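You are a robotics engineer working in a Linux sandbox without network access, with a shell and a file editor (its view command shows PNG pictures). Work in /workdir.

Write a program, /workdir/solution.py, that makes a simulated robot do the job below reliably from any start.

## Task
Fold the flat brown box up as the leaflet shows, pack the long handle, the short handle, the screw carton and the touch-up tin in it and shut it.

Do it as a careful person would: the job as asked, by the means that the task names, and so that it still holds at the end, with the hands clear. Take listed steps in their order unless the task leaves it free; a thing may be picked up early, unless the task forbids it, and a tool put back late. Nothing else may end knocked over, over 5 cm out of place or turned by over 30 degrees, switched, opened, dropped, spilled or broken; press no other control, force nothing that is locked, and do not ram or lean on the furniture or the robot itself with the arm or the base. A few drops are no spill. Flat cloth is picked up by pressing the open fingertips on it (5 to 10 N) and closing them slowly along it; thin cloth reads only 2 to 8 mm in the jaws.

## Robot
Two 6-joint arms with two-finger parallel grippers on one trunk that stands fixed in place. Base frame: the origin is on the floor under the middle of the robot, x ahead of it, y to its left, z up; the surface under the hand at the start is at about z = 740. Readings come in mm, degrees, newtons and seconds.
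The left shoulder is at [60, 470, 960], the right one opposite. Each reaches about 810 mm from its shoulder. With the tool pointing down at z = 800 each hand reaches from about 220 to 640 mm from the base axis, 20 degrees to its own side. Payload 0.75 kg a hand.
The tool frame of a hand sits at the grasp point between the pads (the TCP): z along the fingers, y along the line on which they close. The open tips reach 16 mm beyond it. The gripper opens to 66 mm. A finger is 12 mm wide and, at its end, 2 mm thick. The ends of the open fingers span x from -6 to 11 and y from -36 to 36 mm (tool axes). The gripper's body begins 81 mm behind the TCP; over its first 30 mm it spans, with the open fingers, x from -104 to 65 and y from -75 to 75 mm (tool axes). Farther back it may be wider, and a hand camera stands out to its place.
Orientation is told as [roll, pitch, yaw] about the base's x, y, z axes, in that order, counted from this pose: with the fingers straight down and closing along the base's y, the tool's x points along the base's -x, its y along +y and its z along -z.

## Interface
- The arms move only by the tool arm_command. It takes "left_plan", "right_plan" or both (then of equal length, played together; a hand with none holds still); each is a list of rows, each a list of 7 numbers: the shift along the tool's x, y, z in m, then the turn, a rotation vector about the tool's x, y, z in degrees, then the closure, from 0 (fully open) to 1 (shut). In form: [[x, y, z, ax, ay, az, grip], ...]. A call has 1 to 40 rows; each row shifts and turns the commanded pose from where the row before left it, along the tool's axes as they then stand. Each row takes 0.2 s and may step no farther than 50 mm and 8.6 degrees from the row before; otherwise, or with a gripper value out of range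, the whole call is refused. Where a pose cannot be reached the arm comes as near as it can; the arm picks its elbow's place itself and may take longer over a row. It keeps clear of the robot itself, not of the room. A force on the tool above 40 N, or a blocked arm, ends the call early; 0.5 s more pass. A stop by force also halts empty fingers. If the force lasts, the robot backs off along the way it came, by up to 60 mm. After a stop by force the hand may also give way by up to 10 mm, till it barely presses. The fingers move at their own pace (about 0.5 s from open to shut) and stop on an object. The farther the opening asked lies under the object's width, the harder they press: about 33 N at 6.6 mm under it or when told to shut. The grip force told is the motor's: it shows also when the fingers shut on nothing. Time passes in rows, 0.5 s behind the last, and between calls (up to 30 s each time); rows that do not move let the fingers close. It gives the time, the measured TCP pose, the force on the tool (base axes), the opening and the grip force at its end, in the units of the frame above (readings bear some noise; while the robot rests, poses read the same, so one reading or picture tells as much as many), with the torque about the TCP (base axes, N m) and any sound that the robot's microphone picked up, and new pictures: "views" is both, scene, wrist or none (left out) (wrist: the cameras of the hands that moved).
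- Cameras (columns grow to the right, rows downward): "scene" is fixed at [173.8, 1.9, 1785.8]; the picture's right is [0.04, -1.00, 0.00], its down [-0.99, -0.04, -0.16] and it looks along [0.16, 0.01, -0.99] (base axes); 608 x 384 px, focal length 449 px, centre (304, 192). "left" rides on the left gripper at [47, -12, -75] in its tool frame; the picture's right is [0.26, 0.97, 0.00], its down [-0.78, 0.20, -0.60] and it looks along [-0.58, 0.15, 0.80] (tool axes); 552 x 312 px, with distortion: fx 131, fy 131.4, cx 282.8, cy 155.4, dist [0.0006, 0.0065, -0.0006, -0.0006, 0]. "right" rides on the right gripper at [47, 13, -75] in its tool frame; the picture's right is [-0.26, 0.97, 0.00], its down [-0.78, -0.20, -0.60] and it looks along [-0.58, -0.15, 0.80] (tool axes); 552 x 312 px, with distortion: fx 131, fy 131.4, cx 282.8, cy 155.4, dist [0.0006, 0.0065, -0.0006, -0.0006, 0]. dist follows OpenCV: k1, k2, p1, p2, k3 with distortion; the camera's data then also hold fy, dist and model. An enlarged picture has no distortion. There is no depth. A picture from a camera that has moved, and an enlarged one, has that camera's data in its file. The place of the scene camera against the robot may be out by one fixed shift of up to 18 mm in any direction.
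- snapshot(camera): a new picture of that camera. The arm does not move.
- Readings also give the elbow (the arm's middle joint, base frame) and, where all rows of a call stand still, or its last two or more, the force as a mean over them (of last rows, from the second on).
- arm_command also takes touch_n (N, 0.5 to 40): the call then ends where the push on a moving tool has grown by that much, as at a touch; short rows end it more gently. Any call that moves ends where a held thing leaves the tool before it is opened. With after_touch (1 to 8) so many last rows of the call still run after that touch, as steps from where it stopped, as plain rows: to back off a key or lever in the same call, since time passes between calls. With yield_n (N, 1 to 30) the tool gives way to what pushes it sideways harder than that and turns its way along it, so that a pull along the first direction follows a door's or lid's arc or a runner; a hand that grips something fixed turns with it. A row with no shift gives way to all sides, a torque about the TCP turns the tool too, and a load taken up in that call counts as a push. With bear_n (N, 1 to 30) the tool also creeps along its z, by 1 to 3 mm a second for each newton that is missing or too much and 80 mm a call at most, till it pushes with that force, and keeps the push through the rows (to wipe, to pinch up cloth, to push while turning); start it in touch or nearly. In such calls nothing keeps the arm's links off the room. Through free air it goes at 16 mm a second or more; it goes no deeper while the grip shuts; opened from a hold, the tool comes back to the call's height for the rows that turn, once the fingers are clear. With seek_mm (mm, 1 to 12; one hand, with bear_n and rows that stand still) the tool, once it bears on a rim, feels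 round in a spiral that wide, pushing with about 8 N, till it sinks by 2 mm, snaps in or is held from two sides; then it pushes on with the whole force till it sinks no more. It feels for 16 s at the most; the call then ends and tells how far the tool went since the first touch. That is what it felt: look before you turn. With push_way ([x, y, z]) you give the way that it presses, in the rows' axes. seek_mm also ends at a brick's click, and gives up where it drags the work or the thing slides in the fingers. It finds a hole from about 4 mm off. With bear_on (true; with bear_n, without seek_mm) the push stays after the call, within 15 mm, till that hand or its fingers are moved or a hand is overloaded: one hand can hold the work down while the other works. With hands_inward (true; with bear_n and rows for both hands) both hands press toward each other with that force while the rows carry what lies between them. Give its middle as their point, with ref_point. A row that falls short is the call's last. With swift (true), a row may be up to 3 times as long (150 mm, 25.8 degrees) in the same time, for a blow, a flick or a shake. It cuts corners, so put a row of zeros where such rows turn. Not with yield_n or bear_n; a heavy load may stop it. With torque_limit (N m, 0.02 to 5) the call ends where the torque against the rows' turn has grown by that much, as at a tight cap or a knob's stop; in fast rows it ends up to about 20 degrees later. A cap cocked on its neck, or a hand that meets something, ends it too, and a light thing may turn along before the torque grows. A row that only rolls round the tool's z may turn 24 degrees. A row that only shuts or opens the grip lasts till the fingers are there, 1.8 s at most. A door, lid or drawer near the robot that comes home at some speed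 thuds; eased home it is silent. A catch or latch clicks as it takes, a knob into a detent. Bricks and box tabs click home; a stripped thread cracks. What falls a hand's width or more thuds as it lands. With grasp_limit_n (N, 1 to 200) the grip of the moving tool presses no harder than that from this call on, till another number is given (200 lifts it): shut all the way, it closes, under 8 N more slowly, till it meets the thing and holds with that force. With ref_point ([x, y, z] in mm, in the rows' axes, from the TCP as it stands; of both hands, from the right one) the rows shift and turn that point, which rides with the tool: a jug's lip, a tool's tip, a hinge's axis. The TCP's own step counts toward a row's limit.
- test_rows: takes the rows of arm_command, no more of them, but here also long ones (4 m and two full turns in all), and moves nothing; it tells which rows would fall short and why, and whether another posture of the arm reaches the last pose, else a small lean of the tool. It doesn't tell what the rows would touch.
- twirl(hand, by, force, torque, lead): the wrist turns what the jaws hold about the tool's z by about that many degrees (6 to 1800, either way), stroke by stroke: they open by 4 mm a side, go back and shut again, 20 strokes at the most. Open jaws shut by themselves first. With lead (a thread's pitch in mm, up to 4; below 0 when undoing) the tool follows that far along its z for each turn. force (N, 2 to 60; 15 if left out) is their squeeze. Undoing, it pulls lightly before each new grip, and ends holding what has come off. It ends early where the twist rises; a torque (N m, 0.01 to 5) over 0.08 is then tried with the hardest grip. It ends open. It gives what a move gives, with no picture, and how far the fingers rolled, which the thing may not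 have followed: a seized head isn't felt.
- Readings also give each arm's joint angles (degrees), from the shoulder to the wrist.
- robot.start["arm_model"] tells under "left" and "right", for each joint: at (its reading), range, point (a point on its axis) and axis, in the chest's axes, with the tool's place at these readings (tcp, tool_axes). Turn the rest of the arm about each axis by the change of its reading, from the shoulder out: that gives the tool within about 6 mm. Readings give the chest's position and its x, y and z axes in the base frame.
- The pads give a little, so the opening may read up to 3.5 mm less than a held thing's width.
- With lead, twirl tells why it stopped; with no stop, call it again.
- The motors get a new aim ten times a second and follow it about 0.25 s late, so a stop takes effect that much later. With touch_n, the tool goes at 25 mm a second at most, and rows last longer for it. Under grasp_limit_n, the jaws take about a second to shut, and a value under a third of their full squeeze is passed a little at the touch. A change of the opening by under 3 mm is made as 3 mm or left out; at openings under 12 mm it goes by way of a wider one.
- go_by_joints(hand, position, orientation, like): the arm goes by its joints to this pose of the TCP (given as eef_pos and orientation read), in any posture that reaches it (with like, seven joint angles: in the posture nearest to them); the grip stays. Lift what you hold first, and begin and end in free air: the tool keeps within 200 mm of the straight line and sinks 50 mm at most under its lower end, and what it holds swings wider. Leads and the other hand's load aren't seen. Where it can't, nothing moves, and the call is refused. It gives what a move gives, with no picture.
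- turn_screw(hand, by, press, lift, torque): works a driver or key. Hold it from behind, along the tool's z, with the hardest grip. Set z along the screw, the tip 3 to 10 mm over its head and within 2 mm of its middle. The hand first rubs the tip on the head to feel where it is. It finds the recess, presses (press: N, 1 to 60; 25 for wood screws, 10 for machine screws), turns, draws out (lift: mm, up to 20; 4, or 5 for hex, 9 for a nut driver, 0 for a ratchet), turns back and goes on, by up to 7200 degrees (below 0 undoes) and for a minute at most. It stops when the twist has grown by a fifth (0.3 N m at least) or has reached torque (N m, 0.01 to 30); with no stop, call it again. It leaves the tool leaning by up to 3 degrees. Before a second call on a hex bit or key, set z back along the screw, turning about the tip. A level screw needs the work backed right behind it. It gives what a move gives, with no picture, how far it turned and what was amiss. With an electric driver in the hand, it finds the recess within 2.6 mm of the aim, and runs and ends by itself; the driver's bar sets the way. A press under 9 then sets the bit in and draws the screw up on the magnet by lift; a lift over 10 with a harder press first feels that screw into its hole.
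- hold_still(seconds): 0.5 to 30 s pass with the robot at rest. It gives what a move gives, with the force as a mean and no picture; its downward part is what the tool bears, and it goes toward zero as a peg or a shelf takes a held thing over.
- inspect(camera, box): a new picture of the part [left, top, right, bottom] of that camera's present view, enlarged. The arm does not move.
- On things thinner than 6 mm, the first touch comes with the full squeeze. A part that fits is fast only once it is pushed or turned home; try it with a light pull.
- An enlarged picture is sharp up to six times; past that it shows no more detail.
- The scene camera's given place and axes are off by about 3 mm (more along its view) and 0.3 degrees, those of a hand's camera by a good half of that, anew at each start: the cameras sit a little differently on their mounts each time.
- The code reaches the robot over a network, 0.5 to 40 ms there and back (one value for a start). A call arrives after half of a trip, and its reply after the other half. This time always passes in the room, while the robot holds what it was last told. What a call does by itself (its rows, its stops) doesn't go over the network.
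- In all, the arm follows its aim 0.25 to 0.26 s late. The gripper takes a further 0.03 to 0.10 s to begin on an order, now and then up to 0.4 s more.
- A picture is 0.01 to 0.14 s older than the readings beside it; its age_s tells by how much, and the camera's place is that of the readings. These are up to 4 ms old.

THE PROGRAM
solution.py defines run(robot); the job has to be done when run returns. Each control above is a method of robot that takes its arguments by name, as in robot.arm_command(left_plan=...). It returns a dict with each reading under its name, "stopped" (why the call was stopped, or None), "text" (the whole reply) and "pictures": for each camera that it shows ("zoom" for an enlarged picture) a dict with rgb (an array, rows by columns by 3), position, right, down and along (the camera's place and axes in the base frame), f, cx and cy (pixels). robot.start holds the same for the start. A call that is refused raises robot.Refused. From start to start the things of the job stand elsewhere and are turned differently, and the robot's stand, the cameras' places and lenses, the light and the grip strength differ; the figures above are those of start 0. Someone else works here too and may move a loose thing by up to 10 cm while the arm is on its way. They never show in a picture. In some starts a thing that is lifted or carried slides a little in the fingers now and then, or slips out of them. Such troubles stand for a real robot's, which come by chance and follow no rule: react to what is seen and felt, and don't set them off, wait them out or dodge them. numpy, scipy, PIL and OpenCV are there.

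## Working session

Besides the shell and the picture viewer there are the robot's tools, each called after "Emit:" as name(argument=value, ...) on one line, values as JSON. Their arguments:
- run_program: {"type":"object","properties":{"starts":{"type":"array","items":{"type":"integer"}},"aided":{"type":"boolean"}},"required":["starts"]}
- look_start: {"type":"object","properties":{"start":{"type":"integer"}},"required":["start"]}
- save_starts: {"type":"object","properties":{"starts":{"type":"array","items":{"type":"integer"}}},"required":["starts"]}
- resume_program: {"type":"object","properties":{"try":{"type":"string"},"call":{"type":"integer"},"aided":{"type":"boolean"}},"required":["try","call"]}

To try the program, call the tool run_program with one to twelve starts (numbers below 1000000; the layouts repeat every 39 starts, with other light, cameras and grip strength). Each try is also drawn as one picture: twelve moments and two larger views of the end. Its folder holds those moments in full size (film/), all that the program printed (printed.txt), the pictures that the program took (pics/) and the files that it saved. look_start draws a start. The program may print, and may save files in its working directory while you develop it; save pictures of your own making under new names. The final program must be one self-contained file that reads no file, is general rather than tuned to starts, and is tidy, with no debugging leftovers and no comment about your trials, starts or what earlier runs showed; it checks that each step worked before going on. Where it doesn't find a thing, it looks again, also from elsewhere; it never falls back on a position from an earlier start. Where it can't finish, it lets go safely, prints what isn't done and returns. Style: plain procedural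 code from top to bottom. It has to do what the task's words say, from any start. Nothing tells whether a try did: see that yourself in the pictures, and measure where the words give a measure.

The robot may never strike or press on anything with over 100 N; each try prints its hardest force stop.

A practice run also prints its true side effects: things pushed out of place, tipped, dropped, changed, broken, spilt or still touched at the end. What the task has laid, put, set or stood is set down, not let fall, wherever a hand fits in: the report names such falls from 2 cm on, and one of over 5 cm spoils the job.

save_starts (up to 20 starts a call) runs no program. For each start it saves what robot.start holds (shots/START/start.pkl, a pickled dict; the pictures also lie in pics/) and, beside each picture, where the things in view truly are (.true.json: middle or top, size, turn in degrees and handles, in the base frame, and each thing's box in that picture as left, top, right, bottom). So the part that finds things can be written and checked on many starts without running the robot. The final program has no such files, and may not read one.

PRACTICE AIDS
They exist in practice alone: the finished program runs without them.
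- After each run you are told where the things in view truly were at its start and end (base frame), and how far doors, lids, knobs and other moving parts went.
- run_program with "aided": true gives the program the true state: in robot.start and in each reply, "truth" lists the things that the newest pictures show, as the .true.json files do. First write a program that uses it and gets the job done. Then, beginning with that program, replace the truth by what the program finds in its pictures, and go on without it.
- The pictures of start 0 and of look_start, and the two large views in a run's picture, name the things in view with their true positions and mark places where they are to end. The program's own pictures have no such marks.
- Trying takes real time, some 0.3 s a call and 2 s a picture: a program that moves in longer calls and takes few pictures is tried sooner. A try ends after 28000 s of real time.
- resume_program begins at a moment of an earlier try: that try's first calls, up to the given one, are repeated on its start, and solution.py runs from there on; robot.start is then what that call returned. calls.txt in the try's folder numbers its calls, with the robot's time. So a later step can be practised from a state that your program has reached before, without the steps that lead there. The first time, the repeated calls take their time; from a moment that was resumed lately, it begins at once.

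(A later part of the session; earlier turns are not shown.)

```bash
cd /workdir; cat src/a_base.py src/b_arms.py
```

```text
"""Fold the flat mailer box, pack the two handles, the screw carton and the tin in it, and shut it.

Lengths are in mm, angles in degrees, forces in N. The box frame has its origin on the table under the
middle of the box's floor; u runs across the box, away from the robot, and v along it, toward the lid.

The card springs back by nearly half of any fold and is too thin to pinch off the table. So a panel is
first creased by holding it down and tipping the rest of the box up, and then folded well past its angle.
"""
import cv2
import numpy as np
from scipy.ndimage import map_coordinates
from scipy.optimize import least_squares

TABLE = 740.0
SIDE = {'left': 1, 'right': -1}
END = {-1: 'near', 1: 'far'}
LATCHED = 67    # a front wall that is seen to stand steeper than this is latched; a loose one springs back farther

state = {}      # the robot, its last reply, the scene camera's pose and what is known of the table
arms = {}       # for each hand: its calibration, its aim and the pose last commanded
box = {}        # the box's place (x, y, yaw) and the angles of its panels
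parts = {}      # the place (x, y, yaw) of each part, or None if it is not seen on the table
packed = set()  # the parts that are in the box


class Trouble(Exception):
    """A move or a step did not go as planned."""


# ---------------------------------------------------------------- geometry

def rot(x=0.0, y=0.0, z=0.0):
    """The rotation with this rotation vector."""
    return cv2.Rodrigues(np.radians(np.array([x, y, z], float)))[0]


def rotvec(rotation):
    return np.degrees(cv2.Rodrigues(np.ascontiguousarray(rotation))[0].ravel())


def cos_sin(angle):
    return np.cos(np.radians(angle)), np.sin(np.radians(angle))


def placed(place, points):
    """Points of a thing that lies on the table at place (x, y, yaw), in the base frame."""
    return np.asarray(points, float) @ rot(z=place[2]).T + [place[0], place[1], TABLE]


def relative(place, points):
    """The reverse of placed."""
    return (np.asarray(points, float) - [place[0], place[1], TABLE]) @ rot(z=place[2])


def prism(outline, height):
    return np.array([(x, y, z) for z in (0, height) for x, y in outline], float)


def rectangle(x0, x1, y0, y1):
    return [(x0, y0), (x1, y0), (x1, y1), (x0, y1)]


# ---------------------------------------------------------------- the box and the parts

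def cut_blank():
    """For each panel: its parent, a point on its hinge, the hinge's axis, and its shape as it lies flat."""
    panels = {}
    for name, parent, axis, (u0, v0), (u1, v1) in (
            ('floor', None, 0, (101.5, -91.5), (101.5, 91.5)),
            ('front wall', 'floor', -1, (102, -91.5), (102, -139.5)),
            ('wall top', 'front wall', -1, (98.3, -139.5), (98.3, -145.8)),
            ('inner wall', 'wall top', -1, (98.3, -145.8), (95.5, -191.8)),
            ('back wall', 'floor', 1, (101, 91.5), (101, 139.5)),
            ('lid', 'back wall', 1, (97, 139.5), (97, 311.7)),
            ('flap', 'lid', 1, (91.3, 311.7), (80.3, 350.7))):
        panels[name] = (parent, (0, v0, 1.5), (axis, 0, 0), prism([(-u0, v0), (u0, v0), (u1, v1), (-u1, v1)], 3))
    for s, end in END.items():
        for name, parent, hinge, axis, outline in (
                ('side', 'floor', (101.5, 0), (0, -s, 0), rectangle(101.5, 148.7, -88.5, 88.5)),
                ('front ear', end + ' side', (0, -88.5), (-1, 0, 0),
                 [(104, -147.6), (136.7, -147.6), (146.7, -127.5), (146.7, -88.5), (104, -88.5)]),
                ('back ear', end + ' side', (0, 88.5), (1, 0, 0),
                 [(104, 88.5), (146.7, 88.5), (146.7, 123), (136.7, 143), (104, 143)]),
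                ('wing', 'lid', (97, 0), (0, -s, 0),
                 [(97, 145.5), (104, 147), (113, 152.5), (121.5, 162), (129.5, 175), (136.3, 189), (136.3, 289),
                  (97, 304.5)])):
            panels[f'{end} {name}'] = (parent, (s * hinge[0], hinge[1], 1.5), axis,
                                       prism([(s * u, v) for u, v in outline], 3))
    return panels


def handle(length, slot, reach):
    end = length / 2
    blocks = [rectangle(-end, end, 4, 20), rectangle(-end, 16 - end, -20, 4), rectangle(end - 16, end, -20, 4)]
    by_bar = [(x, 12, turn, 16) for x in (0, -14, 14) for turn in (0, 180)]
    by_post = [(x, -10, turn, 16) for x in (8 - end, end - 8) for turn in (90, -90)]
    return dict(solids=[prism(block, 16) for block in blocks], squeeze=25, reach=reach, slot=slot,
                grips=by_bar + by_post)


PANELS = cut_blank()
ROLLED = {'front wall': 90, 'wall top': 82, 'inner wall': 98}
LEAFLET = np.array([(x, y, z) for y in (-210, 210) for x, z in ((0, 0), (145, 265))])

# A grip is (x, y, turn of the jaws, width) in the part's frame, and a slot is (u, v) in the box.
# With the wrist farther out than reach, the shoulder is hardly strong enough to lift the part.
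PARTS = {
    'long handle': handle(144, (0, 56), 535),
    'short handle': handle(96, (-27, 3), 570),
    'screw carton': dict(solids=[prism(rectangle(-28, 28, -17, 17), 20)], squeeze=10, reach=585, slot=(-20, -47),
                         grips=[(0, 0, 0, 34), (0, 0, 180, 34), (0, 0, 90, 56), (0, 0, -90, 56)]),
    'touch-up tin': dict(solids=[prism([18 * np.array(cos_sin(a)) for a in range(0, 360, 20)], 22)], squeeze=15,
                         reach=585, slot=(56, -20), grips=[(0, 0, turn, 36) for turn in range(0, 360, 30)])}


def box_solids(angles):
    """The panels in the box frame, folded to these angles."""
    frames = {None: (np.eye(3), np.zeros(3))}
    solids = []
    for name, (parent, hinge, axis, shape) in PANELS.items():
        turn = rot(*np.multiply(axis, angles[name]))
        rotation, shift = frames[parent]
        frames[name] = rotation @ turn, rotation @ (hinge - turn @ hinge) + shift
        solids.append(shape @ frames[name][0].T + frames[name][1])
    return solids


# ---------------------------------------------------------------- the arms

DOWN = np.diag([-1.0, 1.0, -1.0])
FLANGE = rot(y=-90) @ DOWN
UPPER_ARM = np.array([59.55, 0, 300])
FOREARM, HAND = 300.0, 199.7
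REACH = 587                                             # of the wrist, with the elbow still a little bent
LOWEST = np.array([-174, -103, 3, -174, -104, -174])
HIGHEST = np.array([174, 69, 177, 174, 125, 174])
STIFFNESS = np.array([130, 180, 350, 80, 200, 20.0])    # N m per radian
TRUNK = 'a hand would meet the trunk'


def shoulder(hand):
    return np.array([60, 470 * SIDE[hand], 960.0])


def wrist_of(hand, position, rotation):
    """Where the wrist is for this pose of the tool, counted from the shoulder."""
    return position - HAND * rotation[:, 2] - shoulder(hand)


def lowest_corner(rotation, y=0):
    return np.array([np.interp(rotation[2, 0], [-.05, .05], [8, -2]), y, 16])


def leaning(hand, position, rotation):
    """The pose with the hand leaning about its fingertips toward its shoulder, as far as it must to reach."""
    tips = position + rotation @ lowest_corner(rotation)
    for _ in range(35):
        wrist = wrist_of(hand, position, rotation)
        if np.linalg.norm(wrist) < REACH:
            break
        rotation = rotation @ rot(y=np.sign(wrist @ rotation[:, 0]))
        position = tips - rotation @ lowest_corner(rotation)
    return position, rotation


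def forward(hand, joints):
    """The TCP's position and rotation for six joint angles."""
    s = -SIDE[hand]
    waist = rot(z=s * joints[0])
    forearm = waist @ rot(y=joints[1] + joints[2] - 90)
    tool = forearm @ rot(x=s * joints[3]) @ rot(y=joints[4]) @ rot(x=s * joints[5]) @ FLANGE
    return shoulder(hand) + waist @ rot(y=joints[1]) @ UPPER_ARM + FOREARM * forearm[:, 0] + HAND * tool[:, 2], tool


def inverse(hand, position, rotation):
    """The joint angles for a pose, elbow up, or None if it is too far."""
    s = -SIDE[hand]
    wrist = wrist_of(hand, position, rotation)
    upper, span = np.linalg.norm(UPPER_ARM), np.linalg.norm(wrist)
    if not 60 < span < upper + FOREARM - 1:
        return None
    waist, rise = np.degrees([np.arctan2(wrist[1], wrist[0]), np.arcsin(wrist[2] / span)])
    at_shoulder = np.degrees(np.arccos((upper ** 2 + span ** 2 - FOREARM ** 2) / (2 * upper * span)))
    pitch = np.degrees(np.arccos((FOREARM ** 2 + span ** 2 - upper ** 2) / (2 * FOREARM * span))) - rise
    lift = np.degrees(np.arctan2(UPPER_ARM[2], UPPER_ARM[0])) - rise - at_shoulder
    rest = (rot(z=waist) @ rot(y=pitch)).T @ rotation @ FLANGE.T
    roll, bend, twist = np.degrees([np.arctan2(rest[1, 0], -rest[2, 0]), np.arccos(np.clip(rest[0, 0], -1, 1)),
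                                    np.arctan2(rest[0, 1], rest[0, 2])])
    return np.array([s * waist, lift, pitch + 90 - lift, s * roll, bend, s * twist])


def joints_for(hand, position, rotation):
    """What the motors have to read for the tool to be truly at this pose, or None if they cannot."""
    joints = inverse(hand, position, rotation)
    if joints is None:
        return None
    joints = joints - arms[hand]['offsets']
    return joints if (joints > LOWEST).all() and (joints < HIGHEST).all() else None


def read_joints(hand):
    reply = state['reply']
    roll, pitch, yaw = reply[hand + '_orientation']
    return inverse(hand, np.array(reply[hand + '_eef_pos']), rot(z=yaw) @ rot(y=pitch) @ rot(x=roll) @ DOWN)


def true_pose(hand, joints):
    return forward(hand, joints + arms[hand]['offsets'])


def aim(hand):
    return true_pose(hand, arms[hand]['joints'])


def gap_of(hand):
    return state['reply'][hand + '_finger_gap']


def lag_of(hand):
    """How far the tool is from its aim, in the box's axes."""
    return (true_pose(hand, read_joints(hand))[0] - aim(hand)[0]) @ rot(z=box['place'][2])


def play_and_sag(joints):
    """By how much each soft joint trails its command, from friction and from the arm's weight."""
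    (c, s), forearm = cos_sin(joints[1]), cos_sin(joints[1] + joints[2])[1]
    tool = forward('right', np.r_[0, joints[1:]])[1][0, 2]
    load = (UPPER_ARM[0] * c + UPPER_ARM[2] * s + 180 * forearm + 50 * tool) / 400
    return np.array([.19, .48 + .7 * load, .45, .2, .22, .2]), np.array([-.09, -1.5 * load, -.2, .28, -.23, -.08])


def next_row(hand, joints, gap, push):
    """The row that brings the soft arm to these joint angles and makes it press with the force push."""
    arm = arms[hand]
    play, sag = play_and_sag(joints)
    strain = np.zeros(6)
    if push.any():
        here = forward(hand, joints)[0]
        levers = np.array([forward(hand, joints + .01 * unit)[0] - here for unit in np.eye(6)]) / np.radians(10)
        strain = np.degrees(levers @ push / STIFFNESS)
    lead = np.clip(arm['lead'] + 3 * (joints - arm['joints']) + 1.5 * (strain - arm['strain']), -play, play)
    position, rotation = forward(hand, joints + strain + lead + sag)
    start, axes = arm['command']
    shift, turn = (position - start) @ axes, rotvec(axes.T @ rotation)
    share = 1 / max(1, np.linalg.norm(shift) / 49, np.linalg.norm(turn) / 8.5)
    arm.update(joints=joints, gap=gap, push=push, strain=strain, lead=lead,
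               command=(start + axes @ shift * share, axes @ rot(*turn * share)))
    return [float(x) for x in (*shift * share / 1000, *turn * share, np.clip(1 - gap / 66, 0, 1))]


def come_to_rest(hand, joints, command):
    arms[hand].update(joints=joints, command=command, lead=np.zeros(6), strain=np.zeros(6), push=np.zeros(3))


def lay_track(ways, step, turn):
    """Cut the hands' ways into rows of (joints, gap, push); a hand whose way is shorter waits at its end."""
    last = {hand: (*aim(hand), arms[hand]['gap'], arms[hand]['push']) for hand in ways}
    track = []
    for i in range(max(len(way) for way in ways.values())):
        goal, ends, count = {}, {}, 1
        for hand, way in ways.items():
            position, rotation, gap, push = way[min(i, len(way) - 1)]
            goal[hand] = *leaning(hand, position, rotation), gap, push
            ends[hand] = [inverse(hand, *point[:2]) for point in (last[hand], goal[hand])]
            if ends[hand][1] is None:
                raise Trouble(f'the {hand} hand cannot reach that far')
            angle = np.linalg.norm(rotvec(last[hand][1].T @ goal[hand][1]))
            (_, _, elbow, _, _, twist), least = abs(ends[hand][1] - ends[hand][0]), np.minimum(*ends[hand])
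            count = max(count, np.linalg.norm(goal[hand][0] - last[hand][0]) / step,
                        (angle if twist < 170 else twist + 60) / turn,
                        16 * elbow / max(least[2], 10),     # a nearly straight arm has to move gently
                        np.linalg.norm(goal[hand][3] - last[hand][3]) / 5 - .999)
        for share in np.linspace(0, 1, int(np.ceil(count)) + 1)[1:]:
            track.append({})
            for hand in ways:
                position, gap, push = (last[hand][k] + (goal[hand][k] - last[hand][k]) * share for k in (0, 2, 3))
                rotation = forward(hand, ends[hand][0] + (ends[hand][1] - ends[hand][0]) * share)[1]
                joints = joints_for(hand, position, rotation)
                if joints is None:
                    raise Trouble(f'the {hand} hand cannot go that way')
                track[-1][hand] = joints, gap, push
        last = goal
    return track


def go(left=(), right=(), step=25, turn=6, rubbing=False, **options):
    """Lead the hands through their waypoints (position, rotation, gap, push).

    With rubbing, card is meant to slide through the jaws, so a stop for a thing leaving the tool is passed over.
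    """
    ways = {hand: way for hand, way in (('left', left), ('right', right)) if way}
    track = lay_track(ways, step, turn)
    while track:
        rows = {hand + '_plan': [next_row(hand, *point[hand]) for point in track[:40]] for hand in ways}
        reply = state['reply'] = state['robot'].arm_command(**rows, **options)
        stop, done = reply['stopped'], 40
        if stop or 'out of reach' in reply['text']:
            state['adrift'] = True
            for hand in SIDE:
                joints = read_joints(hand)
                come_to_rest(hand, joints, forward(hand, joints + play_and_sag(joints)[1]))
            if not (rubbing and stop and 'held thing' in stop):
                raise Trouble(stop or (TRUNK if "robot's body" in reply['text'] else 'a pose was out of reach'))
            done = min(max(1, int(stop.split()[3]) - 1), max(1, len(track) - 1))
        state['clicks'] += str(reply.get('heard')).count('click')
        track = track[done:]


def swing(hand, position, rotation):
    """Go to a pose in free air by the joints, which also makes the commanded pose known exactly."""
    joints = joints_for(hand, *leaning(hand, position, rotation))
    if joints is None:
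        raise Trouble(f'the {hand} hand cannot reach that pose')
    position, rotation = forward(hand, joints)
    turned = rotation @ DOWN
    angles = np.degrees([np.arctan2(turned[2, 1], turned[2, 2]), -np.arcsin(turned[2, 0]),
                         np.arctan2(turned[1, 0], turned[0, 0])])
    state['reply'] = state['robot'].go_by_joints(hand=hand, position=position.tolist(), orientation=angles.tolist(),
                                                 like=np.insert(joints, 2, 0).tolist())
    come_to_rest(hand, joints, (position, rotation))


def waypoint(point, rotation, finger=0, gap=0, push=(0, 0, 0), place=None):
    """The waypoint that puts a fingertip's lowest corner at a point; all is given in the frame of the box (or place).

    finger is 1 or -1 for the pad on that side of the tool's y, 0 for the middle between the pads.
    """
    place = box['place'] if place is None else place
    axes, position = rot(z=place[2]), point - rotation @ lowest_corner(rotation, finger * gap / 2)
    return placed(place, position), axes @ rotation, gap, axes @ push


def across(hand, point, tilt=0, lean=25, finger=0, gap=0, push=(0, 0, 0)):
    """A waypoint with the jaws closing along u. The hand tilts toward +u and leans toward its own shoulder."""
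    s = SIDE[hand]
    return waypoint(point, rot(y=tilt) @ rot(x=-s * lean) @ rot(z=-s * 90) @ DOWN, s * finger, gap, push)


def along(point, tilt=0, finger=0, gap=0, push=(0, 0, 0)):
    """A waypoint with the jaws closing along v. The hand tilts toward +v."""
    return waypoint(point, rot(x=-tilt) @ DOWN, finger, gap, push)


def stay(hand, gap=None, push=(0, 0, 0), rise=0):
    """A waypoint at the hand's present aim, or above it."""
    position, rotation = aim(hand)
    return position + [0, 0, rise], rotation, arms[hand]['gap'] if gap is None else gap, rot(z=box['place'][2]) @ push


def let_go():
    """After trouble: stop pressing, loosen whatever is held and take the hands straight up."""
    for loosen, rise in ((False, 0), (True, 0), (True, 30), (True, 30), (True, 40)):
        for hand in SIDE:
            holding = state['reply'][hand + '_grasp_force'] > 3 and gap_of(hand) > 1
            gap = min(66, gap_of(hand) + 20) if loosen and holding else arms[hand]['gap']
            if aim(hand)[0][2] < TABLE + 230:
                try:
                    go(**{hand: [stay(hand, gap, rise=rise)] * 2}, step=10, rubbing=True, grasp_limit_n=200)
                except Trouble as trouble:
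                    print(f'While letting go: {trouble}')
```

```bash
cd /workdir; cat src/c_see.py
```

```text
# ---------------------------------------------------------------- pictures as maps of the table

CORNER = np.array([100, -540])      # maps have 1 mm cells, with x along the columns and y along the rows
GRID = np.dstack([*np.meshgrid(np.arange(100, 800), np.arange(-540, 720)), np.full((1260, 700), TABLE)])


def project(picture, rotation, eye, points):
    """Pixels and depths of points, for a camera with these axes at eye."""
    seen = (points - eye) @ rotation
    depth = seen[..., 2]
    a, b = seen[..., 0] / np.maximum(depth, 1), seen[..., 1] / np.maximum(depth, 1)
    if picture.get('dist') is not None:
        k1, k2, p1, p2, k3 = picture['dist']
        square = a * a + b * b
        swell = 1 + square * (k1 + square * (k2 + square * k3))
        a, b = (a * swell + 2 * p1 * a * b + p2 * (square + 2 * a * a),
                b * swell + p1 * (square + 2 * b * b) + 2 * p2 * a * b)
    column, row = a * picture['f'] + picture['cx'], b * picture.get('fy', picture['f']) + picture['cy']
    return np.stack([column, row], -1), depth


def told_pose(picture):
    axes = np.array([picture[axis] for axis in ('right', 'down', 'along')]).T
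    return rot(*rotvec(axes)), np.array(picture['position'])


def camera_pose(camera):
    """The axes and the position of a camera as it stands now."""
    if camera == 'scene':
        return state['scene']
    position, rotation = true_pose(camera, read_joints(camera))
    return rotation @ arms[camera]['camera axes'], position + rotation @ arms[camera]['camera']


def close_up(camera, points, pose=None):
    """An enlarged picture of the part of a camera's view that holds these points."""
    lens = state['robot'].start['pictures'][camera]
    height, width = lens['rgb'].shape[:2]
    pixels = project(lens, *(pose or camera_pose(camera)), points)[0]
    low = np.clip(pixels.min(0), 0, [width - 60, height - 40])
    high = np.clip(pixels.max(0), low + [60, 40], [width, height])
    return state['robot'].inspect(camera=camera, box=[int(x) for x in (*low, *high)])['pictures']['zoom']


def on_table(layer, picture, rotation, eye, cells=GRID):
    """The values of a picture's layer at these cells of the table; 0 where they are out of view."""
    pixels, depth = project(picture, rotation, eye, cells)
    pixels = np.where(depth[..., None] > 20, np.clip(pixels - .5, -9, 9999), -9).astype(np.float32)
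    return cv2.remap(layer, pixels, None, cv2.INTER_LINEAR)


def warmth_and_light(picture):
    """Warmth is about 0.25 for card and brass, 0.08 for white, grey and black, and 0 for the blue table."""
    rgb = cv2.GaussianBlur(picture['rgb'].astype(np.float32), (0, 0), .75)
    light = rgb.sum(-1)
    layers = np.dstack([(rgb[..., 0] - rgb[..., 2]) / (light + 15), light])
    for sample in (on_table(layers, picture, *told_pose(picture), GRID[40:1150:4, 185:400:4]), layers):
        bluish = sample[(sample[..., 0] < .03) & (sample[..., 1] > 120), 0]
        if len(bluish) > 100:
            return layers[..., 0] - np.percentile(bluish, 35), light
    return layers[..., 0] + .06, light


def near(place, radius):
    return np.linalg.norm(GRID[..., :2] - place[:2], axis=2) < radius


def distance_to(mask):
    return cv2.distanceTransform((~mask).astype(np.uint8), cv2.DIST_L2, 3)


def grown(mask, by):
    return distance_to(mask) <= by


def shrunk(mask, by):
    return ~grown(~mask, by)


def map_of(picture, rotation, eye):
    """A picture laid onto the table, as evidence for card, for pale things and for any thing (+) or bare table (-)."""
    warmth, light = cv2.split(on_table(np.dstack(warmth_and_light(picture)), picture, rotation, eye))
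    distance = np.linalg.norm(GRID - eye, axis=2)
    weight = np.clip(picture['f'] * (eye[2] - TABLE) / distance ** 2, 0, 1) * np.clip((light - 60) / 50, 0, 1)
    stripe = (warmth < -.13) & (light > 60)     # the deep blue band on the screw carton
    blue = (warmth < .04) & (light > 90) & ~stripe
    share = cv2.blur(blue.astype(np.float32), (91, 91))
    usual = (cv2.blur(light * blue, (91, 91)) + .02 * np.median(light[blue] if blue.any() else 250)) / (share + .02)
    pale = np.clip((light / usual - 1.35) / .2, -1, 1)
    grey = grown(shrunk(~blue & (warmth < .16), 2.5), 4)
    card = np.clip((warmth - .13) / .07, -1, 1) * ~grey
    white = shrunk(grown(shrunk((pale > 0) & (warmth < .16) | stripe, 1), 8), 7)
    thing = np.where(white, 1, np.maximum(card, pale * (pale > 0) - (pale <= 0)))
    maps = dict(card=card, thing=thing, pale=np.where(white, 1, -abs(card)), paper=np.where(white, 1, -1 * blue))
    return dict({key: (value * weight).astype(np.float32) for key, value in maps.items()}, eye=eye, blue=blue & ~white)


def view(camera, points):
    """Take a close-up of these points and lay it onto the table."""
    return map_of(close_up(camera, points), *camera_pose(camera))


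def silhouette(solids, eye, border=0):
    """What these solids hide of the table from eye, as a mask and the window of the map that it belongs to."""
    outlines = []
    for solid in solids:
        stretch = (eye[2] - TABLE) / np.maximum(eye[2] - solid[:, 2:], 40)
        outlines.append(eye[:2] + (solid[:, :2] - eye[:2]) * stretch - CORNER)
    corners, size = np.vstack(outlines), np.array(GRID.shape[1::-1])
    low = np.clip(corners.min(0) - border - 1, 0, size - 1).astype(int)
    high = np.clip(corners.max(0) + border + 2, low + 1, size).astype(int)
    mask = np.zeros((high - low)[::-1], np.uint8)
    for outline in outlines:
        cv2.fillConvexPoly(mask, cv2.convexHull(((outline - low) * 16).astype(np.int32)), 1, shift=4)
    return mask, np.s_[low[1]:high[1], low[0]:high[0]]


def footprint(solids, margin, eye=(0, 0, 1e6)):
    """The silhouette of these solids with a margin round it, as a mask of the whole map."""
    whole = np.zeros(GRID.shape[:2], bool)
    if solids:
        mask, window = silhouette(solids, np.array(eye), margin)
        whole[window] = grown(mask > 0, margin)
    return whole


def covered(solids, views, key):
    """All the evidence that the solids' silhouettes cover."""
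    total = 0
    for seen in views:
        mask, window = silhouette(solids, seen['eye'])
        total += cv2.mean(seen[key][window], mask)[0] * cv2.countNonZero(mask)
    return total


def agreement(solids, views, key):
    """From 1 for an outline that lies on the edges in the views, down to 0 for one that is not seen there."""
    support = seen_at_all = length = 0
    for seen in views:
        mask, window = silhouette(solids, seen['eye'], 9)
        inside = mask > 0
        for sign, band in ((1, shrunk(inside, 1.5) & ~shrunk(inside, 7)), (-1, grown(inside, 8) & ~grown(inside, 2.5))):
            support += sign * seen[key][window][band].sum()
            seen_at_all += abs(seen[key][window][band]).sum()
            length += band.sum() / len(views)
    return support / max(seen_at_all, .1 * length, 1)


def climb(score, values, steps, halvings=4):
    """Improve the values one at a time, in ever finer steps."""
    values, steps = np.array(values, float), np.array(steps, float)
    best = score(values)
    for _ in range(halvings + 1):
        for _ in range(8):
            before = best
            for step in np.diag(steps):
                for sign in (1, -1):
                    while (trial := score(values + sign * step)) > best:
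                        best, values = trial, values + sign * step
            if best == before:
                break
        steps /= 2
    return values


def merged(views, key, height):
    """The views' evidence as one map, for things at this height over the table."""
    total, weight = np.zeros(GRID.shape[:2], np.float32), 1e-6
    for seen in views:
        scale = 1 - height / (seen['eye'][2] - TABLE)
        shift = (seen['eye'][:2] - CORNER) * (1 - scale)
        layer = cv2.warpAffine(seen[key], np.array([[scale, 0, shift[0]], [0, scale, shift[1]]]), GRID.shape[1::-1])
        total, weight = total + layer, weight + abs(layer)
    return total / np.maximum(weight, .1)


def search(solids, inner, outer, allowed, yaws, cell):
    """The allowed place where the solids' footprint best covers one map and stands out from another; and how well."""
    inner, outer, allowed = (cv2.resize(layer.astype(np.float32), None, fx=1 / cell, fy=1 / cell,
                                        interpolation=cv2.INTER_AREA) for layer in (inner, outer, allowed))
    reach = int((np.linalg.norm(np.vstack(solids)[:, :2], axis=1).max() + 16) / cell)
    best, place = -9, None
    for yaw in yaws:
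        stamp = np.zeros((2 * reach + 1,) * 2, np.uint8)
        for solid in solids:
            outline = (solid @ rot(z=yaw).T)[:, :2] / cell + reach
            cv2.fillConvexPoly(stamp, cv2.convexHull((outline * 16).astype(np.int32)), 1, shift=4)
        ring = grown(stamp > 0, 14 / cell) & ~grown(stamp > 0, 5 / cell)
        inside = cv2.filter2D(inner, -1, stamp / stamp.sum(), borderType=cv2.BORDER_CONSTANT)
        clear = -cv2.filter2D(outer, -1, ring / ring.sum(), borderType=cv2.BORDER_CONSTANT)
        score = (inside + clear) / 4 + np.minimum(inside, clear) / 2
        _, top, _, spot = cv2.minMaxLoc(np.where(allowed > .5, score, -2))
        if top > best:
            best, place = top, np.array([*(CORNER + (np.array(spot) + .5) * cell - .5), yaw])
    return place, best


# ---------------------------------------------------------------- finding the box

def box_at(place, angles):
    return [placed(place, solid) for solid in box_solids(angles)]


def fit_box(views, place, free=(), changed=()):
    """The place and the angles that best explain the views, and how well.

    The free panels may be a little off their believed angles; the changed ones may stand anywhere.
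    """
    believed = np.array([box['angles'][name] for name in free])
    least = np.array([-45 if name.endswith(' ear') else 0 for name in free])
    most = np.array([93 if name in ('back wall', 'lid', 'front wall') else 150 for name in free])

    def score(values):
        beyond = values[3:] - np.clip(values[3:], least, most)
        doubt = np.minimum(((values[3:] - believed) / 10) ** 2, 9).sum() + 20 * abs(beyond).sum()
        angles = dict(box['angles'], **dict(zip(free, values[3:])))
        return covered(box_at(values[:3], angles), views, 'card') - 12 * doubt

    values = np.r_[climb(lambda moved: score(np.r_[moved, believed]), place, [4, 4, 1], 1), believed]
    trials = np.array([values])
    for name in changed:
        angles = np.arange(0, most[free.index(name)], 6 * len(changed))
        trials = np.repeat(trials, len(angles), 0)
        trials[:, 3 + free.index(name)] = np.resize(angles, len(trials))
    values = max([values, *trials], key=score)
    values = climb(score, values, [2, 2, .6] + [6] * len(free), 3)
    angles = dict(box['angles'], **dict(zip(free, values[3:])))
    return values[:3], angles, agreement(box_at(values[:3], angles), views, 'card')


def search_box(views, allowed):
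    card = merged(views, 'card', 0)
    return search(box_solids(box['angles']), card, card, allowed, range(-180, 180, 3), 4)[0]


def table_corners(x0, x1, y0, y1):
    return placed((0, 0, 0), prism(rectangle(x0, x1, y0, y1), 30))


def viewpoint(hand, x, y, height, lean):
    """A waypoint for looking down from this height over the table, toward the other hand's side."""
    s = SIDE[hand]
    return waypoint([x, y, height], rot(x=-s * lean) @ rot(z=-s * 90) @ DOWN, gap=66, place=(0, 0, 0))


def stand_aside():
    go(**{hand: [viewpoint(hand, 330, s * 380, 230, 0)] for hand, s in SIDE.items()})


def find_blank():
    """Find the flat box anywhere on the table, with more cameras from more sides if need be."""
    views = []
    stand_aside()
    for y, lean in ((None, 0), (330, 10), (150, 25)):
        if y is not None:
            go(left=[viewpoint('left', 380, y, 300, lean)] * 2)
            views.append(view('left', table_corners(110, 680, -220, 700)))
        views.append(view('scene', table_corners(110, 680, -220, 700)))
        place, _, sure = fit_box(views, search_box(views, GRID[..., 0] < 620))
        if sure > .6:
            box['place'] = place
            return
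    raise Trouble('the flat box was not found')


def stand_back(farther=0):
    """Take both hands to where their cameras look down at the box from its two ends."""
    x, y = np.clip(box['place'][:2], [350, -90], [410, 230])
    beyond = 330 if box['angles']['front wall'] > 60 and y < 0 else 230
    goals = {'left': viewpoint('left', x, y + beyond + farther, 220, 30),
             'right': viewpoint('right', x, min(y, 100) - 170 - farther, 220, 36)}
    try:
        go(*[[goal] for goal in goals.values()], turn=8)
    except Trouble:
        let_go()
        state['adrift'] = True
    if state['adrift']:
        for hand, goal in goals.items():
            swing(hand, *goal[:2])
        go(*[[goal] for goal in goals.values()])
        state['adrift'] = False


def views_of_box(cameras, margin):
    corners = np.vstack(box_at(box['place'], box['angles']))
    around = np.vstack([corners + [dx, dy, 0] for dx in (-margin, margin) for dy in (-margin, margin)])
    return [view(camera, around) for camera in cameras]


def look_at_box(*changed):
    """Measure where the box is and how its panels stand; changed names the panels that were just worked on."""
    free = [name for name, (parent, *_) in PANELS.items()
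            if name in changed or box['angles'][name] > 3 or name.endswith(' ear') and box['angles'][parent] > 30]
    for farther, margin in ((0, 45), (70, 150), (140, 150)):
        stand_back(farther)
        views = views_of_box(('scene', 'left', 'right'), margin)
        place = search_box(views, near(box['place'], 160)) if farther else box['place']
        place, angles, sure = fit_box(views, place, free, changed)
        if sure > .75:
            box.update(place=place, angles=angles)
            return
    raise Trouble('the box was not found again')


def glance_at_box():
    """The box's place, as well as it can be seen while the right hand is busy over it."""
    views = views_of_box(('scene', 'left'), 110)
    place, _, sure = fit_box(views, box['place'])
    return place if sure > .75 else fit_box(views, search_box(views, near(box['place'], 160)))[0]


# ---------------------------------------------------------------- calibrating hands and cameras on the flat box

def blank_marks():
    """Marks (point, normal, tangent) on the flat box's outer edge and on its dark slits."""
    flat = footprint(box_at((450, 0, 0), dict.fromkeys(PANELS, 0)), 0)
    edge = []
    for name, (*_, shape) in PANELS.items():
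        outline = shape[len(shape) // 2:]
        for start, end in zip(outline, np.roll(outline, -1, 0)):
            length = np.linalg.norm(end - start)
            normal = np.cross(end - start, [0, 0, 1]) / length
            normal *= np.sign(normal @ (start - outline.mean(0)))
            for point in np.linspace(start, end, 2 * max(1, int(length / 4)) + 1)[1::2]:
                column, row = np.round((point + 5 * normal)[:2] + [450, 0] - CORNER).astype(int)
                if not flat[row, column] and not (name == 'inner wall' and 35 < abs(point[0]) < 76):
                    edge.append((point, normal, (end - start) / length))
    slits = [((s * u, -84.75, 2.2), (0, 1, 0), (1, 0, 0)) for s in END for u in range(40, 72, 3)]
    slits += [((s * 102.5, v, 2.5), (1, 0, 0), (0, 1, 0)) for s in END for v in range(96, 136, 4)]
    return np.array(edge), np.array(slits)


EDGE, SLITS = blank_marks()


def profiles(picture, rotation, eye, marks, layers, reach):
    """For the marks in view: which they are, their pixels, their normals there and the layers sampled along these."""
    points, normals, tangents = marks.transpose(1, 0, 2)
    pixels, depth = project(picture, rotation, eye, points)
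    tangent = project(picture, rotation, eye, points + tangents)[0] - pixels
    normal = tangent[:, ::-1] * [1, -1] / (np.linalg.norm(tangent, axis=1, keepdims=True) + 1e-9)
    normal *= np.sign(((project(picture, rotation, eye, points + normals)[0] - pixels) * normal).sum(1, keepdims=True))
    shown = (depth > 20) & (pixels > 4).all(1) & (pixels < np.array(layers[0].shape[::-1]) - 4).all(1)
    spots = pixels[shown, None] + np.arange(-reach, reach + .1, .5)[:, None] * normal[shown, None] - .5
    samples = [map_coordinates(layer, [spots[..., 1], spots[..., 0]], order=1, mode='nearest') for layer in layers]
    return points[shown], pixels[shown], normal[shown], *samples


def peaks(response, least):
    """For each row of half-pixel samples: how far its peak lies from the middle, and whether it is a clear one."""
    rows, top = np.arange(len(response)), response.argmax(1)
    inner = np.clip(top, 1, response.shape[1] - 2)
    before, at, after = (response[rows, inner + k] for k in (-1, 0, 1))
    vertex = (before - after) / np.minimum(before - 2 * at + after, -1e-6) / 2
    offset = (inner + vertex - (response.shape[1] - 1) / 2) / 2
    return offset[:, None], (at > least) & (top == inner)


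def locate_camera(picture, rotation, eye, reaches, loose=5):
    """Refine a camera's pose in the box frame on the flat box's edges. Gives the pose and its spread, or None."""
    layers = warmth_and_light(picture)
    change = np.zeros(6)
    for reach in reaches:
        pose = rot(*change[3:]) @ rotation, eye + change[:3]
        marks = EDGE.copy()
        facing = ((pose[1] - EDGE[:, 0]) * EDGE[:, 1]).sum(1) > 0
        marks[facing, 0, 2] = .5    # an edge that faces the camera shows its foot
        points, pixels, normals, warmth, light = profiles(picture, *pose, marks, layers, reach + 3)
        plausible = (warmth[:, :-12] > .17) & (warmth[:, 12:] < .07) & (light[:, 12:] > 100)
        offset, clear = peaks((warmth[:, 4:-8] - warmth[:, 8:-4]) * plausible, .05)
        found = [(points[clear], (pixels + offset * normals)[clear], normals[clear])]
        if reach <= 6:
            points, pixels, normals, warmth, light = profiles(picture, *pose, SLITS, layers, 8)
            beside = np.minimum(light[:, :1], light[:, -1:])
            dark = np.maximum(.85 * beside - light, 0)
            clear = (warmth[:, 0] > .17) & (warmth[:, -1] > .17) & (dark > .15 * beside).any(1)
            offset = dark @ np.arange(-8, 8.1, .5)[:, None] / (dark.sum(1, keepdims=True) + 1e-6)
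            found.append((points[clear], (pixels + offset * normals)[clear], normals[clear]))
        points, targets, normals = (np.vstack(column) for column in zip(*found))
        if len(points) < 15:
            return None

        def misfit(values):
            pixels = project(picture, rot(*values[3:]) @ rotation, eye + values[:3], points)[0]
            off, soft = ((pixels - targets) * normals).sum(1), max(.4, reach / 8)
            return np.r_[soft * np.arcsinh(off / soft), values[:3] / 30, values[3:] / loose]

        fit = least_squares(misfit, change, max_nfev=20)
        change = fit.x
    if (abs(fit.fun) < .7).sum() < 70:
        return None
    return rot(*change[3:]) @ rotation, eye + change[:3], np.sqrt(np.diag(np.linalg.inv(fit.jac.T @ fit.jac)))


def locate_mount(hand):
    """Find where a hand's camera truly sits from the edges of the open fingertips in its picture."""
    arm, marks = arms[hand], []
    for s in (-1, 1):
        y = s * gap_of(hand) / 2
        for start, direction, normal, spots in (((-2, y, 16), (1, 0, 0), (0, 0, 1), np.linspace(1.5, 8.2, 8)),
                                                ((-2, y, 16), (-.141, 0, -1), (-1, -s, 0), np.linspace(3, 30, 14)),
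                                                ((7.7, y + s * 3.16, 16), (.205, s * .431, -1), (1, s, 0),
                                                 np.linspace(3, 30, 14))):
            marks += [(start + spot * np.array(direction), normal, direction) for spot in spots]
    marks, axes, told = np.array(marks), arm['camera axes'], arm['camera']
    picture = close_up(hand, np.array([(x, y, 16) for x in (-22, 42) for y in (-55, 55)]), (axes, told))
    light = cv2.GaussianBlur(picture['rgb'].max(2).astype(np.float32), (0, 0), 1)
    for reach in (20, 10, 5, 3):
        points, pixels, normals, samples = profiles(picture, axes, arm['camera'], marks, [light], reach + 2)
        offset, clear = peaks(samples[:, 4:] - samples[:, :-4], 10)

        def misfit(eye):
            off = project(picture, axes, eye, points)[0] - pixels - offset * normals
            return np.r_[(off * normals).sum(1)[clear], (eye - told) / 10]

        arm['camera'] = least_squares(misfit, arm['camera'], loss='cauchy', f_scale=reach / 5).x
    arm['mount'] = arm['camera']


def photograph_blank(hand, middle, higher):
    """Pictures of the flat box from many postures of the wrist, each with the joints' readings."""
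    s, shots = SIDE[hand], []
    for dx, dy, z, yaw, outward, sideways in (
            (0, 60, 130, 45, 10, 0), (20, 0, 90, -10, 25, 10), (0, 30, 90, 90, 20, 25), (30, 40, 80, 140, 25, 20),
            (-30, 20, 100, 100, 20, -25), (-20, -30, 70, 60, 33, 0), (-30, 80, 140, 0, -5, 5)):
        position = np.array([middle[0] + dx, middle[1] + s * dy, TABLE + z + higher])
        bearing = np.degrees(np.arctan2(*(position - shoulder(hand))[1::-1]))
        rotation = rot(z=bearing) @ rot(s * sideways, -outward) @ rot(z=-s * yaw - bearing) @ DOWN
        go(**{hand: [(position, rotation, 66, np.zeros(3))] * 2}, turn=8, views='wrist')
        shots.append((hand, read_joints(hand), state['reply']['pictures'][hand]))
        if 'mount' not in arms[hand] and len(shots) == 6:
            locate_mount(hand)
    go(**{hand: [stay(hand, rise=60), viewpoint(hand, 330, s * 380, 230, 0)]}, turn=8)
    return shots


def calibrate(higher=0):
    """Find the joints' offsets, the cameras' true poses and the flat box's place, so that all pictures agree."""
    def seen_from_above():
        stand_aside()
        return fit_box([view('scene', table_corners(110, 680, -220, 700))], box['place'])[0]

    find_blank()
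    before = seen_from_above()
    x, y = np.clip(box['place'][0], 340, 420), box['place'][1]
    shots = photograph_blank('left', (x, max(y, 10)), higher)
    shots += photograph_blank('right', (x - 20, np.clip(y - 70, -60, 30)), higher)
    if abs(seen_from_above() - before).max() > 6:      # the box was moved meanwhile
        return False
    start = np.r_[box['place'], *[np.r_[arms[hand]['offsets'], arms[hand]['camera']] for hand in SIDE]]
    prior = np.r_[box['place'], *[np.r_[np.zeros(6), arms[hand]['mount']] for hand in SIDE]]
    spread = np.array([20, 20, 3] + ([1.5, 1.5, 1.5, 3, 3, 3] + [.5] * 3) * 2)

    def camera_in_box(values, hand, joints):
        own = values[3:12] if hand == 'left' else values[12:]
        position, rotation = forward(hand, joints + own[:6])
        return (rot(z=-values[2]) @ rotation @ arms[hand]['camera axes'],
                relative(values[:3], position + rotation @ own[6:]))

    def misfit(values):
        terms = [(values - prior) / spread]
        for hand, joints, (rotation, eye, loose) in located:
            axes, position = camera_in_box(values, hand, joints)
            terms += [(position - eye) / (.3 + loose[:3].max() / 2),
                      rotvec(axes @ rotation.T) / (.1 + loose[3:].max() / 2)]
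        return np.concatenate(terms)

    for reaches in ((28, 18, 10, 6, 4, 3), (12, 6, 4, 3), (6, 4, 3)):
        located = [(hand, joints, locate_camera(picture, *camera_in_box(start, hand, joints), reaches))
                   for hand, joints, picture in shots]
        located = [shot for shot in located if shot[2]]
        fit = least_squares(misfit, start, loss='cauchy', f_scale=1.5)
        start = fit.x
    good = [hand for (hand, *_), off in zip(located, fit.fun[21:].reshape(-1, 6)) if abs(off).max() < 4]
    if min(good.count(hand) for hand in SIDE) < 3:
        return False
    box['place'] = fit.x[:3]
    for hand, own in zip(SIDE, fit.x[3:].reshape(2, 9)):
        arms[hand].update(offsets=own[:6], camera=own[6:])
    calibrate_scene()
    return True


def calibrate_scene():
    """Correct the scene camera's pose, so that it sees the flat box where the hands' cameras do."""
    place = box['place']
    rotation, eye = told_pose(state['robot'].start['pictures']['scene'])
    picture = close_up('scene', placed(place, prism(rectangle(-185, 185, -230, 390), 0)))
    seen = [map_of(picture, rotation, eye)]
    flat = box_at(place, box['angles'])
    x, y = climb(lambda shift: covered([solid + [*shift, 0] for solid in flat], seen, 'card'), [0, 0], [8, 8])
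    eye = eye - [x, y, 0]
    pose = locate_camera(picture, rot(z=-place[2]) @ rotation, relative(place, eye), (10, 6, 4, 3), loose=.2)
    state['scene'] = (rot(z=place[2]) @ pose[0], placed(place, pose[1])) if pose else (rotation, eye)
```

```bash
cd /workdir; cat src/d_parts.py
```

```text
# ---------------------------------------------------------------- finding and moving the parts

NO_GRASP = 'no grasp is within reach'


def part_at(name, place):
    return [placed(place, solid) for solid in PARTS[name]['solids']]


def other_parts(name):
    return [solid for other, place in parts.items() if other != name and place is not None
            for solid in part_at(other, place)]


def blot_out(views, solids, margin):
    """Let the views say nothing where these solids are."""
    for seen in views:
        hidden = footprint(solids, margin, seen['eye'])
        for key in ('card', 'thing', 'pale'):
            seen[key] = np.where(hidden, np.minimum(seen[key], 0), seen[key])


def fit_part(name, views, allowed, least=.42):
    """A part's place in the views, or None if it is not clearly there."""
    key = 'pale' if name == 'screw carton' else 'card'
    yaws = [0] if name == 'touch-up tin' else range(-180, 180, 6)
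    place, score = search(PARTS[name]['solids'], merged(views, key, 11), merged(views, 'thing', 11), allowed, yaws, 2)
    place = climb(lambda values: covered(part_at(name, values), views, 'thing'), place, [3, 3, 4], 3)
    sure = agreement(part_at(name, place), views, 'thing')
    return place if score > least and sure > .6 else None


def find_leaflet(views):
    """The place of the leaflet's foot. It leans away from the robot."""
    def score(place):
        return covered([placed(place, LEAFLET)], views, 'paper')

    places = [(x, y, yaw) for x in range(490, 790, 25) for y in range(-100, 401, 60) for yaw in (-9, 0, 9)]
    return climb(score, max(places, key=score), [8, 16, 3], 3)


def find_edge(blue):
    """The x from which on the blue table top is seen."""
    share = blue[90:940, 70:240].mean(0)
    step = share[12:] - share[:-12]
    return CORNER[0] + 70 + np.flatnonzero(step > max(step.max() / 2, .15)).max(initial=0)


def survey():
    """Find the parts that lie on the table, the bare table and the leaflet, from more places if need be."""
    area, views = table_corners(180, 720, -500, 120), []
    for x, y, lean in ((400, -430, 5), (420, -270, 15), (330, -200, 25), (480, -380, 20)):
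        go(right=[viewpoint('right', x, y, 250, lean)] * 2, turn=8)
        if not views:
            views.append(view('scene', table_corners(180, 760, -500, 400)))
        views.append(view('right', area))
        if len(views) < 3:
            continue
        rest = [dict(seen) for seen in views]
        blot_out(rest, box_at(box['place'], box['angles']), 3)
        allowed = (GRID[..., 0] < 720) & ~footprint(box_at(box['place'], box['angles']), 8)
        parts.update(dict.fromkeys(PARTS))
        for least in (.65, .42):     # the clearly seen parts first, so that none is taken for a half hidden one
            for name in PARTS:
                if parts[name] is None and (least > .5 or name not in packed):
                    parts[name] = fit_part(name, rest, allowed, least)
                    if parts[name] is not None:
                        blot_out(rest, part_at(name, parts[name]), 4)
                        packed.discard(name)
        if all(parts[name] is not None or name in packed for name in PARTS):
            break
    blue = np.any([seen['blue'] for seen in views], axis=0)
    state.update(bare=shrunk(grown(shrunk(blue, 4), 40), 36), edge=find_edge(blue), leaflet=find_leaflet(views))


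def parking_places(name, taken):
    """Free places for a part beside the box, the handiest first."""
    leaflet = placed(state['leaflet'], LEAFLET)
    room = distance_to(taken | grown(~state['bare'], 10) | footprint([leaflet, *other_parts(name)], 10))
    low, high = np.vstack(PARTS[name]['solids']).min(0), np.vstack(PARTS[name]['solids']).max(0)
    spots = np.array([(x, y, 0) for x in np.linspace(low[0], high[0], 9) for y in (low[1], 0, high[1])])
    options = []
    for x in range(280, 600, 12):
        for y in range(-460, -190, 12):
            for yaw in range(-180, 180, 45):
                columns, rows = (placed((x, y, yaw), spots)[:, :2] - CORNER).astype(int).T
                gaps = room[rows, columns]
                if gaps.min() > 4 and np.linalg.norm([x - 60, y + 470]) < 560:
                    cost = 8 * max(0, 14 - gaps.min()) + gaps.mean() + np.hypot(x - 420, y + 280) / 12
                    options.append((cost, (x, y, yaw)))
    return [place for _, place in sorted(options)[:60]]


def grasp_point(grasp, place, height, gap):
    """The waypoint for a grasp of a part at place, with the lower fingertip this high when the jaws are open."""
    x, y, rotation, opening = grasp
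    spot = np.array([x, y, height + abs(rotation[2, 1]) * opening / 2])
    spot[:2] += ((lowest_corner(rotation)[0] - 3) * rotation[:, 0] + 6 * rotation[:, 2])[:2]
    return waypoint(spot, rotation, 0, gap, place=place)


def robot_allows(goal, margin):
    """Whether the right hand can come down to this pose and keep this margin toward the trunk."""
    now, above = arms['right']['joints'], joints_for('right', goal[0] + [0, 0, 90], goal[1])
    poses = [arms['right']['command'], forward('right', (now + above) / 2), forward('right', above)]
    poses.append((poses[-1][0] - [margin, 0, 96], poses[-1][1]))
    rows = [[*(end - start) @ axes / 1000, *rotvec(axes.T @ rotation), 0]
            for (start, axes), (end, rotation) in zip(poses, poses[1:])]
    return 'fall short' not in state['robot'].test_rows(right_plan=np.array(rows).tolist())['text']


def within_reach(goal):
    for rise in (0, 90):
        joints = joints_for('right', goal[0] + [0, 0, rise], goal[1])
        if joints is None or joints[2] < 19 or abs(joints[5]) > 160 or abs(joints[3]) > 80 or not 20 < joints[4] < 120:
            return False
    return np.linalg.norm(wrist_of('right', *goal[:2])) < REACH


def reachable_goal(grasp, width, goals):
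    return next((goal for goal in goals if within_reach(grasp_point(grasp, goal, 3, width))), None)


def choose_grasp(name, goals, into_box):
    """The most upright grasp that reaches the part and one of the goals, with room for the fingers.

    Into the box a part goes held by its middle and nearly upright; to be moved on the table it may be held askew.
    """
    place, margin = parts[name], (10, 18, 4)[state['balks'] % 3]
    room = distance_to(footprint(other_parts(name), 0))
    postures = [(lean, 0) for lean in range(-15, 16, 5)]
    if not into_box:
        postures = [(lean, tilt) for lean in range(-40, 31, 5) for tilt in (0, -5, 5, -10, 10)]
    options = []
    for x, y, turn, width in PARTS[name]['grips']:
        for opening in (min(66, width + 22), min(66, width + 12)) if abs(x) < 20 or not into_box else ():
            fingers = [(x, y, 0) + rot(z=turn) @ [dx, s * (opening / 2 + 5), 0] for s in (-1, 1) for dx in (-6, 6)]
            columns, rows = (placed(place, fingers)[:, :2] - CORNER).astype(int).T
            cost = abs(x) + (width + 22 - opening) + 6 * max(0, 10 - room[rows, columns].min())
            for lean, tilt in postures:
                grasp = x, y, rot(z=turn) @ rot(y=lean) @ rot(x=tilt) @ DOWN, opening
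                span = np.linalg.norm(wrist_of('right', *grasp_point(grasp, place, 3, width)[:2]))
                strain = 1.2 * max(0, span - PARTS[name]['reach'])
                options.append((cost + strain + abs(lean) + 2.5 * abs(tilt), width, grasp))
    for _, width, grasp in sorted(options, key=lambda option: option[0]):
        pick = grasp_point(grasp, place, 3, width)
        if within_reach(pick):
            goal = reachable_goal(grasp, width, goals)
            if goal is not None and robot_allows(pick, margin) and robot_allows(grasp_point(grasp, goal, 3, width), 4):
                return grasp, width, goal
    return None


def look_at_part(name):
    """Measure a part's place anew with the right hand's camera; None if it is no longer about there."""
    place = parts[name]
    views = [view('right', placed(place, prism(rectangle(-95, 95, -60, 60), 20)))]
    blot_out(views, box_at(box['place'], box['angles']) + other_parts(name), 2)
    parts[name] = fit_part(name, views, near(place, 25))
    if parts[name] is not None and 'handle' not in name:
        period = 180 if name == 'screw carton' else 1e-6
        parts[name][2] = place[2] + (parts[name][2] - place[2] + period / 2) % period - period / 2


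def pick_up(name, grasp, width):
    """Look at a part from above, take it and lift it a little. Gives the place where it lay."""
    hover = grasp_point(grasp, parts[name], 80, 66)
    go(right=[stay('right', rise=max(0, hover[0][2] - aim('right')[0][2])), hover, hover], turn=8)
    look_at_part(name)
    place = parts[name]
    if place is None:
        raise Trouble(f'the {name} is not where it was')
    go(right=[grasp_point(grasp, place, height, grasp[3]) for height in (35, 22, 10, 3, 2)], step=12)
    go(right=[grasp_point(grasp, place, 3.5, 0)] * 10, grasp_limit_n=PARTS[name]['squeeze'])
    parts[name] = None
    if not -5 < gap_of('right') - width < 4:
        raise Trouble(f'the jaws did not close on the {name}')
    go(right=[grasp_point(grasp, place, height, 0) for height in (12, 25, 45)], step=20)
    return place


def lower_into_box(grasp, goal):
    """Take the held part over the front wall and down to the box's floor, unless the box is moved meanwhile."""
    x, y, _ = placed(box['place'], [relative(box['place'], [*goal[:2], 0])[0], -175, 0])
    go(right=[grasp_point(grasp, (x, y, goal[2]), height, 0) for height in (45, 82)], step=20)
    for heights in ((82, 55), (43, 25, 17, 11, 7, 6.5)):
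        go(right=[grasp_point(grasp, goal, height, 0) for height in heights], step=15)
        seen = glance_at_box()
        if np.linalg.norm(seen - box['place']) > 10:
            box['place'] = seen
            return False
    return True


def release(name, grasp, width, goal, height):
    held = -5 < gap_of('right') - width < 4
    go(right=[grasp_point(grasp, goal, height + rise, min(66, width + 9)) for rise in (0, 0, 0, 87)], step=15)
    if not held:
        raise Trouble(f'the {name} was lost on the way')


def set_down(name, grasp, width, goal, cruise=45):
    """Set the held part down on the table."""
    go(right=[grasp_point(grasp, goal, cruise, 0)], step=20)
    go(right=[grasp_point(grasp, goal, height, 0) for height in (40, 22, 14, 8, 4, 3.5)], step=12)
    release(name, grasp, width, goal, 3.5)
    parts[name] = np.array(goal, float)


def pack_part(name, taken, grasp, width, slot):
    """Put a part into its slot; if the box is moved from under it, put it back on the table."""
    place = pick_up(name, grasp, width)
    if lower_into_box(grasp, slot):
        release(name, grasp, width, slot, 6.5)
        packed.add(name)
    else:
        print(f'The box was moved while the {name} was on its way.')
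        goals = parking_places(name, taken | footprint(box_at(box['place'], box['angles']), 45))
        go(right=[grasp_point(grasp, slot, 85, 0)], step=15)
        set_down(name, grasp, width, reachable_goal(grasp, width, goals) or place, 85)
    look_at_box()


def shift_part(name, taken, into_box=False):
    """Move a part into its slot if that is wanted and within reach, else to a place that is not taken."""
    try:
        if parts[name] is None:
            raise Trouble(f'the {name} was not found')
        x, y, _ = placed(box['place'], [*PARTS[name]['slot'], 0])
        plan = into_box and choose_grasp(name, [(x, y, box['place'][2] + turn) for turn in (0, 180)], True)
        if plan:
            pack_part(name, taken, *plan)
        elif plan := choose_grasp(name, parking_places(name, taken), False):
            pick_up(name, *plan[:2])
            set_down(name, *plan)
        else:
            raise Trouble(NO_GRASP)
    except Trouble as trouble:
        print(f'Moving the {name}: {trouble}')
        state['balks'] += str(trouble) in (TRUNK, NO_GRASP)
        if into_box and abs(relative(box['place'], aim('right')[0])[:2]).max() < 105:
            packed.add(name)    # let go over the tray; the survey tells if it has landed outside
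        let_go()
        look_at_box()
        survey()


def swept(places):
    """The part of the table that the flat box and the fingers round it cover, at and between these places."""
    outlines = [placed(place, prism(rectangle(-half, half, -front, 350), 0))
                for place in places for half, front in ((115, 192), (150, 150))]
    return footprint([np.vstack(outlines)], 22)


def clear_the_way(taken):
    """Move the parts that lie on the taken part of the table out of it."""
    for _ in range(9):
        in_the_way = [name for name, place in parts.items()
                      if place is None or (footprint(part_at(name, place), 0) & taken).any()]
        if not in_the_way:
            return
        shift_part(in_the_way[0], taken)
    raise Trouble('the parts could not be moved out of the way')
```

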